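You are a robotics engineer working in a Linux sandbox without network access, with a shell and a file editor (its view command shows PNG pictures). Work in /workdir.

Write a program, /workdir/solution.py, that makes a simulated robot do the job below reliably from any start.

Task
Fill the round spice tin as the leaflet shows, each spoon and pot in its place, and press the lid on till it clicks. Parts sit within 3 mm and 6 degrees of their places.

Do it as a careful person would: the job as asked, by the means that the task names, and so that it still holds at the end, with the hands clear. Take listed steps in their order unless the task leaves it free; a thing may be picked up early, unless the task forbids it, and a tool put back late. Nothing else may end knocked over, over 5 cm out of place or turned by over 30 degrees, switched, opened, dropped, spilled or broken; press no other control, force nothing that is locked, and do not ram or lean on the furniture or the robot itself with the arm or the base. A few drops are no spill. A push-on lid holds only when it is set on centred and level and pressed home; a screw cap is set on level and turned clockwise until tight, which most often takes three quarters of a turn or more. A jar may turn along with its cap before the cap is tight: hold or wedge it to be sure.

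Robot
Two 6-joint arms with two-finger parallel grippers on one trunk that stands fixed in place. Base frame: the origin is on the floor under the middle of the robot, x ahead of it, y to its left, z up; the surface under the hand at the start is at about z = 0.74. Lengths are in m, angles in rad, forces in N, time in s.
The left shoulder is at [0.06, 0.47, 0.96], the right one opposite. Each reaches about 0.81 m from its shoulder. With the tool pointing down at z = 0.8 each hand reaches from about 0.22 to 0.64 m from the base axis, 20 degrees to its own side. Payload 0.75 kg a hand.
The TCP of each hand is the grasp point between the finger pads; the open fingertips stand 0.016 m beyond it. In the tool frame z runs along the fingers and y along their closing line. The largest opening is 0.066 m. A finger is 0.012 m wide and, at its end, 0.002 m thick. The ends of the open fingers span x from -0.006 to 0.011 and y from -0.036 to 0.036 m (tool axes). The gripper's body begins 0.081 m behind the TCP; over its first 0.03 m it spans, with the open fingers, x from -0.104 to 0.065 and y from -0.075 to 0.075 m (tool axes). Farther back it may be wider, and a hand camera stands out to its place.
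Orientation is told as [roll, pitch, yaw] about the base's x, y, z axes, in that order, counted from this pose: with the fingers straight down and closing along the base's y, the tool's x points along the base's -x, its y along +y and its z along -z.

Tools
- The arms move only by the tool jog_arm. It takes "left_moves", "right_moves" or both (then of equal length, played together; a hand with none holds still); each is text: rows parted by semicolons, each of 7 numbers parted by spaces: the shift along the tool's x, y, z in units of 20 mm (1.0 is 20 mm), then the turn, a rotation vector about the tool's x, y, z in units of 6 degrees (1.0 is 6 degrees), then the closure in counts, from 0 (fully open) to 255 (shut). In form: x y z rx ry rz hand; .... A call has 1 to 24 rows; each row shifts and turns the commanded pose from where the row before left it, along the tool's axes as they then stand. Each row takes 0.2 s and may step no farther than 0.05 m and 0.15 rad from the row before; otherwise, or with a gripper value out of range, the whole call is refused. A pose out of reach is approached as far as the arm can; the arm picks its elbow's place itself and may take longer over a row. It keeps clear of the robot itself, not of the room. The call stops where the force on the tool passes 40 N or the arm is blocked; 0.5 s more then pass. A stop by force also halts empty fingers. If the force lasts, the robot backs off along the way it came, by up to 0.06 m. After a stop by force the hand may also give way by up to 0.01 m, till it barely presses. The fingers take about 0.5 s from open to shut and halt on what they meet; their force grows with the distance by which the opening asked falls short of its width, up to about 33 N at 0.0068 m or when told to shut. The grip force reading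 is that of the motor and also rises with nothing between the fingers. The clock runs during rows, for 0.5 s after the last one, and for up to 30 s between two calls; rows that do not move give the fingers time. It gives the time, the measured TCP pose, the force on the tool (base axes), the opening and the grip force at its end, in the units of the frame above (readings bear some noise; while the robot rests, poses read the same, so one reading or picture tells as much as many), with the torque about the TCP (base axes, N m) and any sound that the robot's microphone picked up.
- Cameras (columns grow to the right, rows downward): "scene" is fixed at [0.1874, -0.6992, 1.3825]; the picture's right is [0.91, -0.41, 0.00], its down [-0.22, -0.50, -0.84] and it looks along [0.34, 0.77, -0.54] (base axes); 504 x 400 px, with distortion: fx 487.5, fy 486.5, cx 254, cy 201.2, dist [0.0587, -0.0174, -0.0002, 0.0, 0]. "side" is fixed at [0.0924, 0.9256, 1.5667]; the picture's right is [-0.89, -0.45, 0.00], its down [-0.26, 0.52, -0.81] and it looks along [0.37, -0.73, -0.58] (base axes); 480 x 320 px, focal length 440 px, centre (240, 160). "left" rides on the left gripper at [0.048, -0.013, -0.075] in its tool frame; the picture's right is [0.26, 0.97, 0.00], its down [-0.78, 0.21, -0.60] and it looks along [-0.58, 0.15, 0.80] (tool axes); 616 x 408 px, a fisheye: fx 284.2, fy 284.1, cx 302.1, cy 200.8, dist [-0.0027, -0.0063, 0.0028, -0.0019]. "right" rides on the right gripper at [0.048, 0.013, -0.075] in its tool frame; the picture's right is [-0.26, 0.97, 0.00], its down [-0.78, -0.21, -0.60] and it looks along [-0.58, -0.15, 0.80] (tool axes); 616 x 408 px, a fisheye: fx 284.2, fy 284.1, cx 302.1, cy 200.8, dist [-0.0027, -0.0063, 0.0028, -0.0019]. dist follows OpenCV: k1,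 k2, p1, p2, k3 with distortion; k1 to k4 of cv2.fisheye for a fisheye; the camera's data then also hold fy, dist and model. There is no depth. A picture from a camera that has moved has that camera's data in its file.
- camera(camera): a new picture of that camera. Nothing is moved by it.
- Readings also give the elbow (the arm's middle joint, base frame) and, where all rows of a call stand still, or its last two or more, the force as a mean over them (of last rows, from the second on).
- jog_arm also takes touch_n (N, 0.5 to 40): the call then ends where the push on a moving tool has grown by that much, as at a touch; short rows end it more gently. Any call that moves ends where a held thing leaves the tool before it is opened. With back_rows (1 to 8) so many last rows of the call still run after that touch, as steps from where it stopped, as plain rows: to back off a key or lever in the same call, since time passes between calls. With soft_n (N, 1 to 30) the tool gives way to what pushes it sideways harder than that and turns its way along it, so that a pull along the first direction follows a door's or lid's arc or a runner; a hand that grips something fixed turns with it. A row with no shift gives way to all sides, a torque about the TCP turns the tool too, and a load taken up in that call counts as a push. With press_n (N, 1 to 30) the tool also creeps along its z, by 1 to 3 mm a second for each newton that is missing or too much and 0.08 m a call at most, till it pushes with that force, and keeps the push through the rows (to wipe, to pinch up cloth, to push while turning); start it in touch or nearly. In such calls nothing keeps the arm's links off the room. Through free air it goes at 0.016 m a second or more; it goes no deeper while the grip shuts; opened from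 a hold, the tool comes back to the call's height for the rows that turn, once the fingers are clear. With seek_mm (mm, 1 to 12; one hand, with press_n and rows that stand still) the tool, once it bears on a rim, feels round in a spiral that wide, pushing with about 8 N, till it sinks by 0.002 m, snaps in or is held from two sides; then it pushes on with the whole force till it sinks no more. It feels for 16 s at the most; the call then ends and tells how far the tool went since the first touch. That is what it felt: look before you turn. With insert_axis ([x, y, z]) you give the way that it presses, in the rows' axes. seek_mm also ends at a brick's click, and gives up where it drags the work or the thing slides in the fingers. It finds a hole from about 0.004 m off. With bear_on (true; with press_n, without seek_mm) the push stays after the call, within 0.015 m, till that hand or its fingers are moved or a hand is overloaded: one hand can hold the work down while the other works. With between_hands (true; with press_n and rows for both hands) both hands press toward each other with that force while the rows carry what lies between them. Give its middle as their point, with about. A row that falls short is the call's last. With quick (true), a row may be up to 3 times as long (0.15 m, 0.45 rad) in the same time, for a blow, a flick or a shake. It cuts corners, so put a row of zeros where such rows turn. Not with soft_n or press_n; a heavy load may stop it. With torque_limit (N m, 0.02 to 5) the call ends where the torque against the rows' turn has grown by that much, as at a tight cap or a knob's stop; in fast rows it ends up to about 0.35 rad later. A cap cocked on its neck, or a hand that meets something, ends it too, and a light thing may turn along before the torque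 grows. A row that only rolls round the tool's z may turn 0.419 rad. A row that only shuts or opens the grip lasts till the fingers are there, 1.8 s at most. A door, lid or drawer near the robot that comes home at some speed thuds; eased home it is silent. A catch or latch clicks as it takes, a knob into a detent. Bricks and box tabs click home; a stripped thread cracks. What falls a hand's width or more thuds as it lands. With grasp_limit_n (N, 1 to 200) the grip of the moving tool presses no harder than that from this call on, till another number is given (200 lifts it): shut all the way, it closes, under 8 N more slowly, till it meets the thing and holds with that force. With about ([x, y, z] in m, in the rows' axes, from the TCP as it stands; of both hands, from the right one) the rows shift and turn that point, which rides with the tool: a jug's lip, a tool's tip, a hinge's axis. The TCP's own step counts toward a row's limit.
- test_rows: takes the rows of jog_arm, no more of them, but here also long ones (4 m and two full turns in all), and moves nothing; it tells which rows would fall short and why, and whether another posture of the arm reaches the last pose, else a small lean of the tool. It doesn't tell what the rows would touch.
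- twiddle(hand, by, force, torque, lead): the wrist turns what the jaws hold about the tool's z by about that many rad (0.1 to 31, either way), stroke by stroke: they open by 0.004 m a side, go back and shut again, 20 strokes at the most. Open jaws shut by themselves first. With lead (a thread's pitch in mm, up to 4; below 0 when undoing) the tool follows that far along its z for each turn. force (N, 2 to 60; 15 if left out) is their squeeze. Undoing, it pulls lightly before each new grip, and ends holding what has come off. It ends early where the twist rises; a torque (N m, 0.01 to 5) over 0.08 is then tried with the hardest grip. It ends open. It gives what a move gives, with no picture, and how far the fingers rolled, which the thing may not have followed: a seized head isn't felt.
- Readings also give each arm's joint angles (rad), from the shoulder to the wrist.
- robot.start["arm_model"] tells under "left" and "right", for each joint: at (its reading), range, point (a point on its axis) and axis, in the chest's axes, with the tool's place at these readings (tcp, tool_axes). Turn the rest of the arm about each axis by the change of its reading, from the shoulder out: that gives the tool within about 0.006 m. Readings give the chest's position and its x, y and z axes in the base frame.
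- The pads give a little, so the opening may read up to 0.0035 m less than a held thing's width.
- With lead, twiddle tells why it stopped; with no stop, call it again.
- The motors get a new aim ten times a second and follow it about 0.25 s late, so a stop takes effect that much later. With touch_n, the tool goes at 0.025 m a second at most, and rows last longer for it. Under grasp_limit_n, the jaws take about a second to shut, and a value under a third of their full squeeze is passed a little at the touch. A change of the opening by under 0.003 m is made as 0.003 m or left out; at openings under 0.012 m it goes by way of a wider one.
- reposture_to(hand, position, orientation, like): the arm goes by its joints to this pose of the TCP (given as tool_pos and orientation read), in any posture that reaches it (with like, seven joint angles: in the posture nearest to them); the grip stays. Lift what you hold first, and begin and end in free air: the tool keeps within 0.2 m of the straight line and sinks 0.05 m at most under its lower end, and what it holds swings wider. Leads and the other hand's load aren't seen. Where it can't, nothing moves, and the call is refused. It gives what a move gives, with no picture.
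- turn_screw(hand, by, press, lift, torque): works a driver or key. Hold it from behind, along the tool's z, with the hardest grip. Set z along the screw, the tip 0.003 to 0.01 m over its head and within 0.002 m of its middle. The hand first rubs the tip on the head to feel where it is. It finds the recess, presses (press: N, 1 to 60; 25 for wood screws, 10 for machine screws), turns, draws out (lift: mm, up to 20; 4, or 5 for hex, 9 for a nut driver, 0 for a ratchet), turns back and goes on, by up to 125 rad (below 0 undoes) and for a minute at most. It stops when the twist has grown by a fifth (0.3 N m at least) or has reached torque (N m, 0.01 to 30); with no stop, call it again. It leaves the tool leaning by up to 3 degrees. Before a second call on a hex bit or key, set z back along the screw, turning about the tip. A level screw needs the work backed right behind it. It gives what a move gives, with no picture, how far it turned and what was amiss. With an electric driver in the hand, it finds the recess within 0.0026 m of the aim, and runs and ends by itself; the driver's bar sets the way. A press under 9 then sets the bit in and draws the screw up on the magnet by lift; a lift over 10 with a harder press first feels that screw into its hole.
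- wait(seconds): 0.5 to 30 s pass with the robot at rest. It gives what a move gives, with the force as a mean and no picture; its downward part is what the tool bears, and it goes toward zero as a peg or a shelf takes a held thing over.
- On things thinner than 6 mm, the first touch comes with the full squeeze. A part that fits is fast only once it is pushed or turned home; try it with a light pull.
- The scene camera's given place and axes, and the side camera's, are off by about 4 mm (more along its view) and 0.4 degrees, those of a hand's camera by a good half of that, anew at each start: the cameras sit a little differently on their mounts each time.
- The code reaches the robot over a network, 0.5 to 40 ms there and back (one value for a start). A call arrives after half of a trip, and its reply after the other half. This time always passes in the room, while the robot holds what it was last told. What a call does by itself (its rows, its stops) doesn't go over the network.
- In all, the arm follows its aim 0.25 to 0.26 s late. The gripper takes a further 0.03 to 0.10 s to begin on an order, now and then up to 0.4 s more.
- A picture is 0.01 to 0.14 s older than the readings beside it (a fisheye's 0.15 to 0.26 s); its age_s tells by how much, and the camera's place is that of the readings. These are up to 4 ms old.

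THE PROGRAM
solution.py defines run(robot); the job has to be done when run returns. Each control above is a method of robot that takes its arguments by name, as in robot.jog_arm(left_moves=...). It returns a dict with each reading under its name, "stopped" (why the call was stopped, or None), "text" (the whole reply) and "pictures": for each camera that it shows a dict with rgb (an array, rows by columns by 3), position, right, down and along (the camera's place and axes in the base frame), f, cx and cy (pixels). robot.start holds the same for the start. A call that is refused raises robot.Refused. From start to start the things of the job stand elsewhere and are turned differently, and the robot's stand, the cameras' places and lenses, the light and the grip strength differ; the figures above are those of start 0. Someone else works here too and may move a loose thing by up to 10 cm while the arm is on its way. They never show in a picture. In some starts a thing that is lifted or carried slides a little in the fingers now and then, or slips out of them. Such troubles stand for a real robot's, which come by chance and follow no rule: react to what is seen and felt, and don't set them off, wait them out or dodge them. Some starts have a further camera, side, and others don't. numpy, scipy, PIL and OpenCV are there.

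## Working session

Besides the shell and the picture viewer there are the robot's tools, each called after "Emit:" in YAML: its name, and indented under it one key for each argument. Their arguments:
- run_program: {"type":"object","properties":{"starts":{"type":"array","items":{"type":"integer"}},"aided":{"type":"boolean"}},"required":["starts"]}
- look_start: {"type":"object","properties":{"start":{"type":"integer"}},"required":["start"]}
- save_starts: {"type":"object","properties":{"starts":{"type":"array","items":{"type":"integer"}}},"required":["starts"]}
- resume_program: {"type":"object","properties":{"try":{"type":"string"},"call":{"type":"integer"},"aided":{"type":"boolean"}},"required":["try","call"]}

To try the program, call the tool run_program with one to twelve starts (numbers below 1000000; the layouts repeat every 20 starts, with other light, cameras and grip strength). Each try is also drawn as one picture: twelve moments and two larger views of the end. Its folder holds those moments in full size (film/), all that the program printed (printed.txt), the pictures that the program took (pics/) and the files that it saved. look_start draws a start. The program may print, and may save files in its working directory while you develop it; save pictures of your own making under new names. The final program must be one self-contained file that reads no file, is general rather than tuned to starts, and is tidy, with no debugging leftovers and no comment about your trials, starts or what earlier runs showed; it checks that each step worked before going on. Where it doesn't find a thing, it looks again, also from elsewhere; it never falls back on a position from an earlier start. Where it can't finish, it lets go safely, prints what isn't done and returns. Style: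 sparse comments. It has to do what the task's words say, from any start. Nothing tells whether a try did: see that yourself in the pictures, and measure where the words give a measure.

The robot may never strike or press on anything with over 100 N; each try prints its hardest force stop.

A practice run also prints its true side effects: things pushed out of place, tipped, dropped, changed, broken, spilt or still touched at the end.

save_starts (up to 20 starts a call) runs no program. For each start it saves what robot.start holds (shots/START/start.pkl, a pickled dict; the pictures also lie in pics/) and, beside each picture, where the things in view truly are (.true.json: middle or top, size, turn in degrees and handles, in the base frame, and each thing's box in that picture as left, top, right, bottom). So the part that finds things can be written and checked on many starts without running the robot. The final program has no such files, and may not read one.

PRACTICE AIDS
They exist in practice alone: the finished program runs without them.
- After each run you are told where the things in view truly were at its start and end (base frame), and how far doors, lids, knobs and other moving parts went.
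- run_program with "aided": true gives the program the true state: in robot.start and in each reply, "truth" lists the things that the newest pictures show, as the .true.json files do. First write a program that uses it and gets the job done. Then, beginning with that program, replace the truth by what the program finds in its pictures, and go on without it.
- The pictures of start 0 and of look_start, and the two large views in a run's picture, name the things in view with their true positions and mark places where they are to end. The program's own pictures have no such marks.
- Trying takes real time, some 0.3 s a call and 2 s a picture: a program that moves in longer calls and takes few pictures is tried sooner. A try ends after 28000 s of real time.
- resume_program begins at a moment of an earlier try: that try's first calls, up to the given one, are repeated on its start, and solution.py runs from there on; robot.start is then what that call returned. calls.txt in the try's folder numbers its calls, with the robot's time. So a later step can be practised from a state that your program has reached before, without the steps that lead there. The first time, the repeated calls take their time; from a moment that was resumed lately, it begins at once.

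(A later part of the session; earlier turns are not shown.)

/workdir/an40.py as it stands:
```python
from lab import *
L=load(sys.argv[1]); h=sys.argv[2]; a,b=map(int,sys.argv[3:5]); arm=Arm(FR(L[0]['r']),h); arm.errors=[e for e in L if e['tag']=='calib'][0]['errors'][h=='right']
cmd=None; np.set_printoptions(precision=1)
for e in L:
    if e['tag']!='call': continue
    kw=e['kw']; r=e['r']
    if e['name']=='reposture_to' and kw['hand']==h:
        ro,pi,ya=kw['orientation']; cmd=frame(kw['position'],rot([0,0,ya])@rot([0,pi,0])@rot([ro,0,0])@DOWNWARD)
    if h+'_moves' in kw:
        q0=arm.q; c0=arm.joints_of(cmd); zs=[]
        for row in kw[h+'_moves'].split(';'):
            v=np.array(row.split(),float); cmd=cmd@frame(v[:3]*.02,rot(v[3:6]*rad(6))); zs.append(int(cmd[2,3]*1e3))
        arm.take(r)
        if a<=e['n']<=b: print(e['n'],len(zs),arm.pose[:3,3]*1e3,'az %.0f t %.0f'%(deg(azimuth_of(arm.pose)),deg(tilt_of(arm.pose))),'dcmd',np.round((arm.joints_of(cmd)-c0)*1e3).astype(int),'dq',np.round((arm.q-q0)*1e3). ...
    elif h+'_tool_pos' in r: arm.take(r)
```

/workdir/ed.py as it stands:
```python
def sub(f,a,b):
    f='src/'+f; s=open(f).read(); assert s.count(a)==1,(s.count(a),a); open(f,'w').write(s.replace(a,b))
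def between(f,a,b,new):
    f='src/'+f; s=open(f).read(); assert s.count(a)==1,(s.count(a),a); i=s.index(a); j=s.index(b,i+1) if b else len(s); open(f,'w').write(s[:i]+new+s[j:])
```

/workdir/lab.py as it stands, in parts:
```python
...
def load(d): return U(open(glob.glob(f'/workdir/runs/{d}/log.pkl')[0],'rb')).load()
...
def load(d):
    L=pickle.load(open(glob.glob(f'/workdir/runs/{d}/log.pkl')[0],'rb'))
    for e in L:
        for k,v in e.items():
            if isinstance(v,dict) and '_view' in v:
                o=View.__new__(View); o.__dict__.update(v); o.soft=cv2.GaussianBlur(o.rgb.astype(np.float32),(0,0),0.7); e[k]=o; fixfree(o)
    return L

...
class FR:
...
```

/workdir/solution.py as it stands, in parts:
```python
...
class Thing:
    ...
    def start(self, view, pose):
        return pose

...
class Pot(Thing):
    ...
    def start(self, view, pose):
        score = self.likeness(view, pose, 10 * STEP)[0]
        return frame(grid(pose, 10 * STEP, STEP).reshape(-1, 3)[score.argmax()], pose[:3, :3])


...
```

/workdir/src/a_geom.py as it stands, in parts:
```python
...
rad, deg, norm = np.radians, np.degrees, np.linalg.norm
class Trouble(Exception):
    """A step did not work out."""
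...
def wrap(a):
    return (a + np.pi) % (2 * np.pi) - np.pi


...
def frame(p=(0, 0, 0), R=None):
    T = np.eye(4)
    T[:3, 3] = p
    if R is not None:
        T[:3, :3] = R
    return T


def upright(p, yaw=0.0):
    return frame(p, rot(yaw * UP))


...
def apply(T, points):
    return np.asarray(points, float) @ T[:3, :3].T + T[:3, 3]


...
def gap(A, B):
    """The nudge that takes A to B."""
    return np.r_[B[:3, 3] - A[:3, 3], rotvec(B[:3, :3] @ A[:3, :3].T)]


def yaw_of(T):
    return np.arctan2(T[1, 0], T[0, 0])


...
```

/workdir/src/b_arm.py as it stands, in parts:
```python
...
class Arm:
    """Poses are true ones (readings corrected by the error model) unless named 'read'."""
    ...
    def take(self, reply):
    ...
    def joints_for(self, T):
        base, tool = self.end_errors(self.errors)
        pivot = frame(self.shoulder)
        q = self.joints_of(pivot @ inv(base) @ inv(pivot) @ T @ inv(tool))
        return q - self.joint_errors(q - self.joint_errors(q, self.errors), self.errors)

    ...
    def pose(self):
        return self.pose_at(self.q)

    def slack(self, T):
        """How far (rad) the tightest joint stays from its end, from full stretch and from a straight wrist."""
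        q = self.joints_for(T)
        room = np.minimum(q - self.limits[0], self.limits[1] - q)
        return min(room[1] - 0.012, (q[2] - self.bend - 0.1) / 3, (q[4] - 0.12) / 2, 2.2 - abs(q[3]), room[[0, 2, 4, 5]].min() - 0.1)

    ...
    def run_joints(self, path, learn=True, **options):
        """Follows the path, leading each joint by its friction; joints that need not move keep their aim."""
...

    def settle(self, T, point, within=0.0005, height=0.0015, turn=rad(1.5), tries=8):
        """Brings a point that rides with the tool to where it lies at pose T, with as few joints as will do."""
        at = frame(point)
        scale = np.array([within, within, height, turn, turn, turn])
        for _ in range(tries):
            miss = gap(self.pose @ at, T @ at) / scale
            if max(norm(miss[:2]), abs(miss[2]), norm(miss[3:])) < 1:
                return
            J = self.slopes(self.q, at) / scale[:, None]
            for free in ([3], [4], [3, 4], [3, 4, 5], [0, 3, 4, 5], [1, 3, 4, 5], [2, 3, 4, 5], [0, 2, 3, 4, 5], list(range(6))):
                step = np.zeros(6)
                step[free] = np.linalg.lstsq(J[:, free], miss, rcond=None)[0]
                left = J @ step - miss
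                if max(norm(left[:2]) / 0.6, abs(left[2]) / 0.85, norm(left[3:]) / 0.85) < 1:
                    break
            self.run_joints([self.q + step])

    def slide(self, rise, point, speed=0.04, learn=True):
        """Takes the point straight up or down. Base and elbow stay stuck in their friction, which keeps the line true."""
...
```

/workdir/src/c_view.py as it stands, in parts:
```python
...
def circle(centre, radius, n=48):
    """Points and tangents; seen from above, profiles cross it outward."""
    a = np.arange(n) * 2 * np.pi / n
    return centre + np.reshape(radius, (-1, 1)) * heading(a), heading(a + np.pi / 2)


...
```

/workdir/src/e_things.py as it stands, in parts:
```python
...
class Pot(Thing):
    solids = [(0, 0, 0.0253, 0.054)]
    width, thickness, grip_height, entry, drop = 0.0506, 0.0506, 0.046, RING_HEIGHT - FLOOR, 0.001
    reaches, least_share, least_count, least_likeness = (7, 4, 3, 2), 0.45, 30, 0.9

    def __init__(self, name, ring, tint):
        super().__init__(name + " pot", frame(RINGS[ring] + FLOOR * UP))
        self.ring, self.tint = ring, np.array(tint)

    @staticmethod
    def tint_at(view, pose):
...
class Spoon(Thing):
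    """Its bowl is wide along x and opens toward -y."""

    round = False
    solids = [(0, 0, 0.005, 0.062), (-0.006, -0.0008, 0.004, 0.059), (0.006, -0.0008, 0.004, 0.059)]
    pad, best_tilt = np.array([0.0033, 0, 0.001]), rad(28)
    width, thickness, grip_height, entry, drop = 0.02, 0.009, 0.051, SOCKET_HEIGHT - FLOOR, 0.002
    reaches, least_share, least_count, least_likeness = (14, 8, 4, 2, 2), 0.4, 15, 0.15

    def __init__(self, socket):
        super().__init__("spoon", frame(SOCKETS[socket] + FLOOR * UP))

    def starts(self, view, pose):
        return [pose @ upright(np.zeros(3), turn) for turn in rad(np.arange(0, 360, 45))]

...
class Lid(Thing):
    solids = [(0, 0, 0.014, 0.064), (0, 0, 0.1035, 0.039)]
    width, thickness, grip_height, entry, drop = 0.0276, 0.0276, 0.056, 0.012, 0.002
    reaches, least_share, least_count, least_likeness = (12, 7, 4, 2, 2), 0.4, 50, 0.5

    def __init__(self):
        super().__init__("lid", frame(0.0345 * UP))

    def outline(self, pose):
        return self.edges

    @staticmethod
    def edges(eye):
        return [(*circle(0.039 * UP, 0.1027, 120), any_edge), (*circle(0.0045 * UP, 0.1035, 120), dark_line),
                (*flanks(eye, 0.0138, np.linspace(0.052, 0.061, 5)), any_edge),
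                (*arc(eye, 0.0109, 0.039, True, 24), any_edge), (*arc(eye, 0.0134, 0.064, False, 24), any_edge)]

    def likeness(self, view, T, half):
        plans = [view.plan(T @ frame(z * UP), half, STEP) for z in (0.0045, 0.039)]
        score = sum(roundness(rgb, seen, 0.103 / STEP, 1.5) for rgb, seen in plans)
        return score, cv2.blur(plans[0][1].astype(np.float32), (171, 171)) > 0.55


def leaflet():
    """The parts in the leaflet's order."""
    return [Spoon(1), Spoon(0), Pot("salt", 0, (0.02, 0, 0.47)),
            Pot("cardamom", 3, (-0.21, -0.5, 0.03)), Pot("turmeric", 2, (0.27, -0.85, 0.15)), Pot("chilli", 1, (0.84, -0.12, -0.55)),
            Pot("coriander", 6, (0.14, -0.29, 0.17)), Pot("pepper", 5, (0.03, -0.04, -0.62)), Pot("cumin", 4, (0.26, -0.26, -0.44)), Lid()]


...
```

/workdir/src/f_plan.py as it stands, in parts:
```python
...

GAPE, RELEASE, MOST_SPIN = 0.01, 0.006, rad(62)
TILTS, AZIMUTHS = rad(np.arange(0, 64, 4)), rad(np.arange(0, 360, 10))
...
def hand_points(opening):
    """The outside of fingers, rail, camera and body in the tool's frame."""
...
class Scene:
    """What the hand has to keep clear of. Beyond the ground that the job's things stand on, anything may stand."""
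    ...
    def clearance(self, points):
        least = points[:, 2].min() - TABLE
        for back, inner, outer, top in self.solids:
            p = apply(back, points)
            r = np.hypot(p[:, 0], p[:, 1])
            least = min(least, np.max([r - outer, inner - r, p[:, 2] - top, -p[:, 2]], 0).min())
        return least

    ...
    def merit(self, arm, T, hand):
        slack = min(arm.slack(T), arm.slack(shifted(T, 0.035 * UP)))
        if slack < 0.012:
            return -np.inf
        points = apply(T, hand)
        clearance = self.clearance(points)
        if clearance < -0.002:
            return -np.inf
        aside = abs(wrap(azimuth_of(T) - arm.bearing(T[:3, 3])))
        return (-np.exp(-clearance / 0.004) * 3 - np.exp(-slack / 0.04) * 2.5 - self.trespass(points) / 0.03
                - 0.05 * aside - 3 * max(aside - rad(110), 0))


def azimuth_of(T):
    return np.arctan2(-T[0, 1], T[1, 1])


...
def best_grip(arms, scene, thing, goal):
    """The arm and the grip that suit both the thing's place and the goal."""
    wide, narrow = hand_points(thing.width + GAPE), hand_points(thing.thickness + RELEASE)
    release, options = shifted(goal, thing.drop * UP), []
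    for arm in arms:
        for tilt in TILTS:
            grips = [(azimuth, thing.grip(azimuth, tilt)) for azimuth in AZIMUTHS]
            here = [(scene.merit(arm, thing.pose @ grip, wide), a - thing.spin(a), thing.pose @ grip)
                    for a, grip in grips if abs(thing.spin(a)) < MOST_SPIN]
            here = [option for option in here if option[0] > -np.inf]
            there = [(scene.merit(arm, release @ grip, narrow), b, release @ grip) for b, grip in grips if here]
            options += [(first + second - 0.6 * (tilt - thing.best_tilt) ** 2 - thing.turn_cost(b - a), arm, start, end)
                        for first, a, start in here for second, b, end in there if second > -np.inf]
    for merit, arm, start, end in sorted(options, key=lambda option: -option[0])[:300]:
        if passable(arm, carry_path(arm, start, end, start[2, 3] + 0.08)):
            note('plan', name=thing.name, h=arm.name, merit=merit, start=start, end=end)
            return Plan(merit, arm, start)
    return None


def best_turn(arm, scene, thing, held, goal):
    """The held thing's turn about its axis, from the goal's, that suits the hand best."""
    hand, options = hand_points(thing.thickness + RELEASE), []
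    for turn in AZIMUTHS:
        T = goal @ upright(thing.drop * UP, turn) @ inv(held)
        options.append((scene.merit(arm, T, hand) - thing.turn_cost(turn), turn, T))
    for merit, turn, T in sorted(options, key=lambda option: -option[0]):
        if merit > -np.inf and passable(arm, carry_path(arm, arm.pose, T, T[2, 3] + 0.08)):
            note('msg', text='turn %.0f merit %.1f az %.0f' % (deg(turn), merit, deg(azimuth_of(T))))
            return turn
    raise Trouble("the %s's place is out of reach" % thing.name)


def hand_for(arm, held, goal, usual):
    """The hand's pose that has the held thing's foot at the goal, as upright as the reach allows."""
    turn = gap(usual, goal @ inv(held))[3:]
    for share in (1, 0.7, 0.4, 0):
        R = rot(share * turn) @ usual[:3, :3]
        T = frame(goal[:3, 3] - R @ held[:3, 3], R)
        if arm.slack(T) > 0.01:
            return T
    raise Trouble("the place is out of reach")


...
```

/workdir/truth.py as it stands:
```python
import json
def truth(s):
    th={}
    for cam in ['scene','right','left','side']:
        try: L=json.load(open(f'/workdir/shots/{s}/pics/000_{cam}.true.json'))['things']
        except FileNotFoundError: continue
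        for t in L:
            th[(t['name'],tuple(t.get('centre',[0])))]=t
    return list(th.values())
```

```bash
cd /workdir && python3 an40.py 021_start2 left 222 274 | cut -c1-150
```

```text
222 5 [638.3 157.3 799.9] az -24 t 22 dcmd [0 0 0 0 0 0] dq [-2  3 -3  6  5 -3] lag [ 0 -9 -8  0 -6  1] 
223 7 [637.6 157.3 822.6] az -24 t 22 dcmd [  0 -89   0   3  35   2] dq [  1 -38   0  -2  33   2] lag [  0 -59  -8   4  -4   1] 
224 24 [ 310.3 -111.4  876.4] az -34 t 21 dcmd [ 761  -45    7 -335  193  653] dq [ 757  -94    8 -327  187  649] lag [  4 -10  -9  -4   2   5] 
225 1 [ 310.1 -111.4  876.2] az -34 t 21 dcmd [0 0 0 0 0 0] dq [ 1  1 -1 -2  1  0] lag [  3 -11  -8  -2   1   4] 
228 6 [ 309.8 -110.6  877.7] az -34 t 22 dcmd [ -22 -113  147   54 -131   12] dq [ -19  -64  121   55 -116   13] lag [ -1 -60  16  -3 -14   3] 
229 6 [ 315.2 -120.3  832. ] az -34 t 22 dcmd [ -4 157 -75  -9 -53   6] dq [ -4 105 -48  -3 -57   4] lag [  0  -9 -11  -9  -9   5] 
235 3 [ 309.5 -115.1  832.6] az -33 t 14 dcmd [  -8  127 -286   70  297  -71] dq [  -6  122 -273   61  287  -61] lag [ -3  -4 -24   1   6  -5] 
236 2 [ 314.9 -118.   830.2] az -33 t 14 dcmd [  -1   69 -130  -18   63   13] dq [  -3   62 -114   -8   54    3] lag [ -1   3 -39  -9  14   5] 
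237 2 [ 318.5 -123.9  831.4] az -33 t 16 dcmd [  0   0   0   0 -31   0] dq [  0  15 -29  -6 -16   2] lag [  0 -13 -10  -4  -1   3] 
238 2 [ 315.2 -117.4  827.9] az -32 t 14 dcmd [ 0  0  0  9 34  0] dq [ 0 -7 20  3 22  5] lag [ -1  -6 -30   2  11  -2] 
239 2 [ 316.9 -122.8  831.5] az -32 t 15 dcmd [  0   0   0   0 -27   0] dq [  1  12 -32   0  -5   0] lag [ -1 -18   2   2 -11  -2] 
240 2 [ 314.  -116.2  826.4] az -32 t 14 dcmd [ 0  0  0  0 37  0] dq [ 0  3  6  2 30  1] lag [ -1 -20  -4   0  -3  -2] 
241 2 [ 317.2 -121.1  835.2] az -33 t 15 dcmd [  0 -46   0 -10 -20 -10] dq [  1   1 -25  -8  -6  -7] lag [ -2 -67  22  -2 -18  -5] 
242 2 [ 314.1 -115.1  832.3] az -32 t 14 dcmd [ 0  0  0  7 31  0] dq [  0 -14  33   4  12  -1] lag [ -2 -53 -12   2   1  -4] 
243 6 [ 315.8 -117.6  816. ] az -32 t 14 dcmd [  0  72   0  -7 -29  11] dq [ -1  52 -50  -1  -2   5] lag [ -1 -33  38  -3 -26   3] 
244 2 [ 314.3 -118.2  812.5] az -32 t 16 dcmd [ 25   0   0 -56   0  25] dq [ 19  -1  20 -56 -15  22] lag [  5 -32  18  -3 -11   5] 
245 2 [ 311.6 -121.3  818. ] az -32 t 16 dcmd [  0 -43   0  12  -7   0] dq [  3 -16  15   9 -13   5] lag [  2 -58   3   0  -4   0] 
246 2 [ 314.  -122.7  828.9] az -32 t 17 dcmd [  0   0   0 -14   0   0] dq [  0   2 -38  -7  24  -5] lag [  2 -60  41  -7 -28   5] 
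247 2 [ 311.7 -116.6  812.7] az -32 t 15 dcmd [ 0 67  0  0 18  2] dq [  2   0  49  -7 -14   3] lag [ 0  6 -8  0  4  4] 
248 3 [ 314.1 -123.2  828.1] az -32 t 17 dcmd [  0 -77   0  -3 -23   6] dq [  1   5 -56  -1  15   4] lag [  0 -76  48  -3 -34   6] 
249 3 [ 311.5 -115.4  812.3] az -32 t 15 dcmd [  0  83   0   0  39 -12] dq [ 1  7 33 -6  5 -3] lag [-2  1 15  3 -1 -3] 
250 6 [ 312.1 -116.5  812.6] az -32 t 15 dcmd [  0   0   0  -4 -20  11] dq [ 0  3 -6 -2 -2  3] lag [ -2  -2  21   2 -18   5] 
255 7 [ 309.9 -111.1  824.3] az -32 t 14 dcmd [  0 -93   0   1  46 -16] dq [  0 -19  -3   4  48 -10] lag [ -2 -81  34  -1 -25   0] 
260 2 [293.4 -77.5 833.5] az -32 t 19 dcmd [  -5 -379  761    1 -498  113] dq [  -6 -405  784   -1 -514  110] lag [ -1 -53   9   1  -8   3] 
261 2 [ 307.7 -111.6  826.5] az -32 t 19 dcmd [   5  237 -372   -6  175  -39] dq [   2  185 -335    2  160  -34] lag [  2  -1 -28  -6   7  -2] 
262 2 [ 312.2 -119.1  829.9] az -32 t 20 dcmd [ -5  42 -91  -1  48 -11] dq [   0   46 -101   -4   52   -8] lag [ -3  -6 -17  -3   3  -5] 
263 2 [ 312.8 -118.3  829.5] az -32 t 20 dcmd [ 0  0  0 -6  0  0] dq [-1  1 -1 -1  3  0] lag [ -2  -7 -16  -8   0  -5] 
264 6 [ 314.2 -119.6  816.6] az -31 t 20 dcmd [  0  22   0   1 -21  13] dq [ -1  30 -15  -4 -11   5] lag [ -1 -15  -1  -3 -10   3] 
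265 2 [ 310.9 -118.   817.8] az -31 t 21 dcmd [ 23   0   0 -54  25  36] dq [ 19  -2   4 -55  16  35] lag [  2 -13  -5  -3  -2   4] 
266 2 [ 310.6 -119.3  818.7] az -31 t 21 dcmd [  0   0   0   0 -16   0] dq [ 0  0 -2  2 -3  2] lag [  2 -13  -3  -5 -14   2] 
267 2 [ 311.1 -120.3  818.7] az -31 t 21 dcmd [ 0  0  0 -2  0  0] dq [ 0  2 -3 -1 -4 -3] lag [  2 -15   0  -6 -10   5] 
268 2 [ 311.  -118.3  818.4] az -31 t 21 dcmd [ 0  0  0 -1 14  0] dq [ 0 -2  3 -3  8  2] lag [  2 -14  -3  -3  -4   3] 
269 2 [ 310.9 -120.1  818.7] az -31 t 21 dcmd [  0   0   0   0 -14   0] dq [  1   6 -12   1   2   1] lag [  1 -19   9  -4 -19   2] 
270 8 [ 310.2 -120.5  800.2] az -31 t 21 dcmd [  0  37   0  -3 -17   9] dq [  1  26  10  -4 -33   9] lag [ 0 -9 -1 -4 -3  2] 
```

```bash
cd /workdir && cat > an48.py <<'E'
from lab import *
L=load(sys.argv[1]); h=sys.argv[2]; a,b=map(int,sys.argv[3:5]); arm=Arm(FR(L[0]['r']),h); np.set_printoptions(precision=0)
for e in L:
    if e['tag']=='call' and h+'_moves' in e['kw'] and a<=e['n']<=b:
        arm.take(e['r']); j=np.array(e['r'][h+'_joint angles']); print(e['n'],(j*1e3).astype(int),np.round((arm.q-np.delete(j,2))*1e3).astype(int),e['r'][h+'_force'])
E
python3 an48.py 021_start2 left 229 250;  python3 an48.py 021_start1 left 158 165
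```

```text
229 [1213  974    0  815 -187  998  634] [-1  1  0  0  2  0] [-5.2, 15.2, 1.8]
235 [1206 1101    0  534 -126 1286  572] [ 1 -3  7 -1 -4  1] [-6.4, 17.5, -0.3]
236 [1204 1161    0  426 -134 1337  576] [-1 -1  0  0  0 -1] [-6.5, 15.9, 0.3]
237 [1204 1173    0  400 -140 1319  578] [-1  2 -3  0  2 -1] [-0.9, -0.5, 1.7]
238 [1204 1175    0  405 -136 1351  581] [-1 -7 12 -1 -8  2] [-4.9, 13.6, -0.4]
239 [1204 1182    0  382 -136 1340  581] [ 0 -2  3  0 -2  1] [0.3, 1.2, 2.1]
240 [1204 1182    0  393 -133 1368  581] [ 0  0 -2 -1 -1  2] [-4.9, 13.6, 0.0]
241 [1204 1182    0  368 -141 1360  574] [ 1  1 -2 -1  2  2] [-0.7, 4.0, -3.0]
242 [1204 1173    0  389 -138 1381  572] [ 1 -4 10 -1 -7  3] [-1.3, 3.2, -4.5]
243 [1204 1225    0  339 -140 1379  579] [ 0 -4 10  0 -8  1] [-1.1, -0.1, 2.3]
244 [1223 1216    0  375 -197 1354  602] [ 0  4 -6  1  2  0] [0.2, 2.8, 2.1]
245 [1225 1208    0  375 -187 1347  606] [ 1 -4  9  0 -4  1] [6.7, -17.0, -2.3]
246 [1225 1208    0  342 -195 1370  602] [ 1 -3  5  0 -3  0] [1.4, -3.4, -1.6]
247 [1227 1208    0  389 -201 1356  604] [ 0 -2  6  0 -4  1] [-1.3, 1.5, 10.9]
248 [1229 1211    0  339 -202 1368  607] [-1  0  0  0 -1  2] [-1.3, 5.0, -3.5]
249 [1229 1216    0  375 -206 1372  604] [ 0  2 -2 -2  1  2] [4.4, -12.5, 11.0]
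250 [1230 1225    0  358 -209 1375  607] [ 0 -4  8 -2 -4  2] [-4.2, 13.5, 9.9]
158 [ 445 1100    0  761  328  611 -281] [-1  0 -1  2  3 -2] [-14.1, 6.3, 3.5]
161 [ 445 1100    0  761  316  635 -284] [ 0 -1  2  0 -3  0] [-13.4, 6.0, 1.9]
162 [ 436 1101    0  759  374  628 -318] [ 0 -1  1  0  0  0] [-3.8, 1.7, 2.1]
163 [ 436 1101    0  764  368  639 -319] [ 0 -1  2 -1 -1  2] [-11.7, 5.0, 2.2]
164 [ 435 1100    0  745  372  635 -316] [ 0  0 -1  0  1  0] [-6.5, 2.0, -3.6]
165 [ 435 1098    0  744  367  635 -305] [ 0  0 -1  0 -1 -1] [2.2, -1.7, 0.0]
```

```bash
cd /workdir && python3 - <<'E'
from ed import *
sub('b_arm.py',"(q[2] - self.bend - 0.1) / 3","(q[2] - self.bend - 0.36) / 4")
between('b_arm.py','    def settle(self','            J = self.slopes','''    def settle(self, T, point, within, height, turn):
        """Brings a point that rides with the tool to where it lies at pose T, with as few joints as will do."""
        at = frame(point)
        for ease in 1.13 ** np.arange(-2, 10).clip(0):
            scale = ease * np.array([within, within, height, turn, turn, turn])
            miss = gap(self.pose @ at, T @ at) / scale
            if max(norm(miss[:2]), abs(miss[2]), norm(miss[3:])) < 1:
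                return
''')
sub('b_arm.py',"            self.run_joints([self.q + step])\n","            self.run_joints([self.q + step])\n        raise Trouble(\"the %s arm did not come to its place\" % self.name)\n")
sub('f_plan.py',"GAPE, RELEASE, MOST_SPIN = 0.01, 0.006, rad(62)","GAPE, MOST_SPIN = 0.01, rad(55)")
sub('f_plan.py',"hand_points(thing.width + GAPE), hand_points(thing.thickness + RELEASE)","hand_points(thing.width + GAPE), hand_points(thing.release)")
sub('f_plan.py',"hand_points(thing.thickness + RELEASE), []","hand_points(thing.release), []")
sub('f_plan.py',"        if arm.slack(T) > 0.01:\n","        if arm.slack(T) > min(0.05, arm.slack(usual) - 0.015):\n")
sub('f_plan.py',"np.exp(-slack / 0.04) * 2.5","np.exp(-slack / 0.04) * 3.5")
sub('e_things.py',"width, thickness, grip_height, entry, drop = 0.0506, 0.0506, 0.046,","width, thickness, release, grip_height, entry, drop = 0.0506, 0.0506, 0.057, 0.046,")
sub('e_things.py',"width, thickness, grip_height, entry, drop = 0.02, 0.009, 0.051,","width, thickness, release, grip_height, entry, drop = 0.02, 0.009, 0.027, 0.051,")
sub('e_things.py',"width, thickness, grip_height, entry, drop = 0.0276, 0.0276, 0.056,","width, thickness, release, grip_height, entry, drop = 0.0276, 0.0276, 0.045, 0.056,")
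E
cat an26.py; python3 an26.py 2
```

```text
from lab import *
from truth import truth
import time
note=lambda *a,**k:LAST.update(k)
import lab; LAST={}; lab.note=note
rows={}
for s in range(20):
    st=pickle.load(open(f'shots/{s}/start.pkl','rb')); arms=[Arm(FR(st),h) for h in('left','right')]
    tr={}
    for t in truth(s): tr.setdefault(t['name'],[]).append(t)
    P=lambda t:upright([*t['centre'][:2],t['foot_top_z'][0]],rad(t['yaw']))
    tin=P(tr['spice tin'][0]); th=leaflet(); sp=list(tr.get('spice spoon',[]))
    try:
        for t in th: t.pose=P(sp.pop() if t.name=='spoon' else tr['spice tin lid' if t.name=='lid' else t.name][0])
    except Exception as e: print(s,'missing',e); continue
    ground=np.vstack([circle(tin[:3,3],.1,16)[0]]+[circle(t.pose[:3,3],t.solids[0][2]+.005,16)[0] for t in th])
    out=[]; t0=time.time()
    for k,t in enumerate(th[:int(sys.argv[1])]):
        sc=Scene(tin,[o for o in th if o is not t],ground); goal=tin@t.place
        r=best_grip(arms,sc,t,goal)
        if r is None: out.append(t.name[:3]+':NONE'+str(t.pose[:2,3]))
        else:
            a,A,B=r.arm,r.start,LAST['end']; hand=hand_points(t.width+GAPE); pts=apply(A,hand)
            pump=np.maximum(norm(pts[:,:2]-[.409,.215],axis=1)-.012,pts[:,2]-.886).min()
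            rows.setdefault((k,t.name),[]).append([a.name=='left',deg(np.arccos(-A[2,2])),deg(azimuth_of(A)),deg(azimuth_of(B)),sc.clearance(pts)*1e3,sc.clearance(apply(B,hand_points(t.thickness+RELEASE)))*1e3,a.slack(A)*100,a.slack(B)*100,pump*1e3,LAST['merit']*10,deg(wrap(azimuth_of(A)-yaw_of(t.pose))),deg(wrap(azimuth_of(B)-yaw_of(tin)))])
        t.pose=goal
    if out: print(s,out,round(time.time()-t0,1))
np.set_printoptions(precision=0)
print('tilt az0 az1 clr0 clr1 slack0 slack1 pump merit rel0 rel1')
for k,r in rows.items(): r=np.array(r); print(k,len(r),'left',r[:,0].sum(),'\n  min',r.min(0)[1:],'\n  med',np.median(r,0)[1:],'\n  max',r.max(0)[1:])Traceback (most recent call last):
  File "/workdir/an26.py", line 25, in <module>
    rows.setdefault((k,t.name),[]).append([a.name=='left',deg(np.arccos(-A[2,2])),deg(azimuth_of(A)),deg(azimuth_of(B)),sc.clearance(pts)*1e3,sc.clearance(apply(B,hand_points(t.thickness+RELEASE)))*1e3,a.slack(A)*100,a.slack(B)*100,pump*1e3,LAST['merit']*10,deg(wrap(azimuth_of(A)-yaw_of(t.pose))),deg(wrap(azimuth_of(B)-yaw_of(tin)))])
                                                                                                                                                                                           ^^^^^^^
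NameError: name 'RELEASE' is not defined
```

```bash
cd /workdir && cat > an49.py <<'E'
from lab import *
from truth import truth
note=lambda *a,**k:LAST.update(k)
import lab; LAST={}; lab.note=note
for s in map(int,sys.argv[1:]):
    st=pickle.load(open(f'shots/{s}/start.pkl','rb')); arms=[Arm(FR(st),h) for h in('left','right')]
    tr={}
    for t in truth(s): tr.setdefault(t['name'],[]).append(t)
    P=lambda t:upright([*t['centre'][:2],t['foot_top_z'][0]],rad(t['yaw']))
    tin=P(tr['spice tin'][0]); out=[]
    for order in (1,-1):
        th=leaflet(); sp=sorted(tr.get('spice spoon',[]),key=lambda t:t['centre'][1]*order)
        for t in th: t.pose=P(sp.pop() if t.name=='spoon' else tr['spice tin lid' if t.name=='lid' else t.name][0])
        ground=np.vstack([circle(tin[:3,3],.1,16)[0]]+[circle(t.pose[:3,3],t.solids[0][2]+.005,16)[0] for t in th])
        for t in th[:2]:
            sc=Scene(tin,[o for o in th if o is not t],ground); goal=tin@t.place; r=best_grip(arms,sc,t,goal)
            if r is None: out.append('NONE %.2f,%.2f'%tuple(t.pose[:2,3])+' '*13)
            else:
                a,A,B=r.arm,r.start,LAST['end']; fl=lambda T:(a.joints_for(T)[2]-a.bend)*10
                out.append('%5.1f t%2.0f f%.0f,%.0f s%3.0f e%3.0f c%2.0f'%(r.merit,deg(np.arccos(-A[2,2])),fl(A),fl(B),deg(wrap(azimuth_of(A)-yaw_of(t.pose))),deg(wrap(azimuth_of(B)-yaw_of(tin))),sc.clearance(apply(A,hand_points(.03)))*1e3))
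            t.pose=goal
    print('%2d'%s,' | '.join(out),flush=True)
E
(python3 an49.py 0 1 2 3 4 5 6 7 8 9 > /tmp/a.txt &  python3 an49.py 10 11 12 13 14 15 16 17 18 19 > /tmp/b.txt; wait); cat /tmp/a.txt /tmp/b.txt
```

```text
 0  -7.7 t56 f8,6 s 25 e 15 c19 |  -5.0 t52 f6,10 s 45 e -5 c 9 |  -7.7 t52 f6,6 s 35 e 15 c 9 |  -5.5 t40 f8,9 s 46 e -4 c21
 1  -6.0 t60 f9,6 s 44 e -6 c20 |  -9.3 t60 f6,7 s 44 e-36 c 3 | NONE 0.69,0.07              |  -6.4 t52 f8,11 s 45 e -5 c20
 2  -7.2 t56 f11,6 s 35 e  5 c13 |  -5.0 t44 f6,10 s 45 e -5 c12 |  -7.2 t48 f7,6 s 35 e 15 c 8 |  -5.5 t37 f8,8 s 46 e -4 c19
 3  -7.8 t60 f9,6 s 34 e  4 c15 |  -6.1 t52 f6,11 s 45 e -5 c10 |  -9.3 t56 f5,6 s 35 e  5 c 4 |  -6.3 t44 f8,9 s 45 e -5 c16
 4  -7.4 t52 f8,6 s 45 e 15 c10 |  -4.9 t52 f6,10 s 45 e -5 c10 |  -8.6 t52 f6,6 s 45 e 15 c 1 |  -5.6 t44 f7,9 s 45 e -5 c17
 5  -7.5 t56 f8,6 s 45 e  5 c31 |  -9.6 t60 f6,8 s 44 e-26 c 3 | -11.7 t60 f6,7 s 44 e  4 c-1 |  -6.8 t52 f7,11 s 45 e -5 c32
 6  -8.0 t56 f6,6 s 45 e  5 c34 |  -8.8 t60 f6,9 s 44 e-16 c 7 | -12.5 t60 f6,7 s 44 e  4 c-1 |  -7.3 t52 f5,10 s 45 e -5 c38
 7  -6.5 t56 f9,7 s 25 e  5 c18 |  -5.0 t52 f7,11 s 45 e -5 c 9 |  -6.2 t52 f6,7 s 35 e  5 c 9 |  -5.4 t40 f8,10 s 46 e -4 c21
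 8  -6.6 t56 f10,7 s 15 e  5 c14 |  -5.7 t52 f6,11 s 35 e -5 c 9 |  -6.3 t52 f6,6 s 35 e  5 c 8 |  -5.6 t40 f9,10 s 36 e -4 c21
 9  -7.2 t52 f8,6 s 35 e  5 c29 | NONE 0.69,0.06              | NONE 0.69,0.06              |  -6.2 t44 f7,10 s 45 e -5 c23
10  -6.9 t56 f9,6 s 45 e  5 c19 |  -6.8 t48 f5,10 s 45 e -5 c 9 |  -8.6 t56 f7,6 s 45 e  5 c 0 |  -6.4 t44 f7,10 s 45 e -5 c24
11  -6.7 t60 f12,6 s 44 e -6 c11 |  -5.0 t44 f7,10 s 45 e -5 c13 |  -6.5 t48 f7,7 s 35 e 15 c 8 |  -5.7 t40 f9,10 s 46 e -4 c20
12  -7.0 t56 f8,6 s 25 e  5 c17 |  -6.2 t52 f6,11 s 45 e -5 c 9 |  -7.2 t56 f6,6 s 35 e  5 c 8 |  -6.4 t40 f7,9 s 46 e -4 c21
13  -5.6 t56 f10,6 s 25 e -5 c13 |  -5.7 t48 f6,11 s 45 e -5 c 7 |  -6.7 t48 f6,6 s 35 e  5 c 8 |  -5.7 t37 f8,9 s 46 e -4 c19
14  -7.9 t56 f11,7 s 35 e 15 c14 |  -5.3 t44 f6,9 s 45 e -5 c12 |  -7.9 t48 f7,5 s 35 e 25 c 8 |  -5.7 t40 f9,8 s 46 e -4 c19
15  -5.8 t60 f8,6 s 44 e -6 c28 |  -7.0 t60 f6,9 s 44 e-26 c19 |  -9.3 t56 f6,6 s 45 e -5 c-1 |  -6.6 t52 f7,12 s 45 e -5 c39
16  -7.4 t52 f7,6 s 25 e 15 c18 | NONE 0.69,0.05              | NONE 0.69,0.05              |  -5.8 t44 f7,9 s 45 e -5 c14
17  -6.2 t60 f8,6 s 44 e -6 c20 | -10.4 t60 f6,8 s 44 e-26 c 2 | -10.7 t60 f6,6 s 44 e -6 c-1 |  -6.4 t52 f7,11 s 45 e -5 c22
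18  -8.9 t60 f6,8 s 44 e 14 c26 | NONE 0.65,0.05              | NONE 0.65,0.05              |  -8.0 t52 f5,10 s 45 e -5 c29
19  -9.1 t56 f8,6 s 45 e 15 c19 |  -5.5 t48 f7,9 s 45 e -5 c 9 | -10.1 t56 f6,6 s 35 e 15 c 3 |  -6.6 t48 f7,9 s 45 e -5 c25
```

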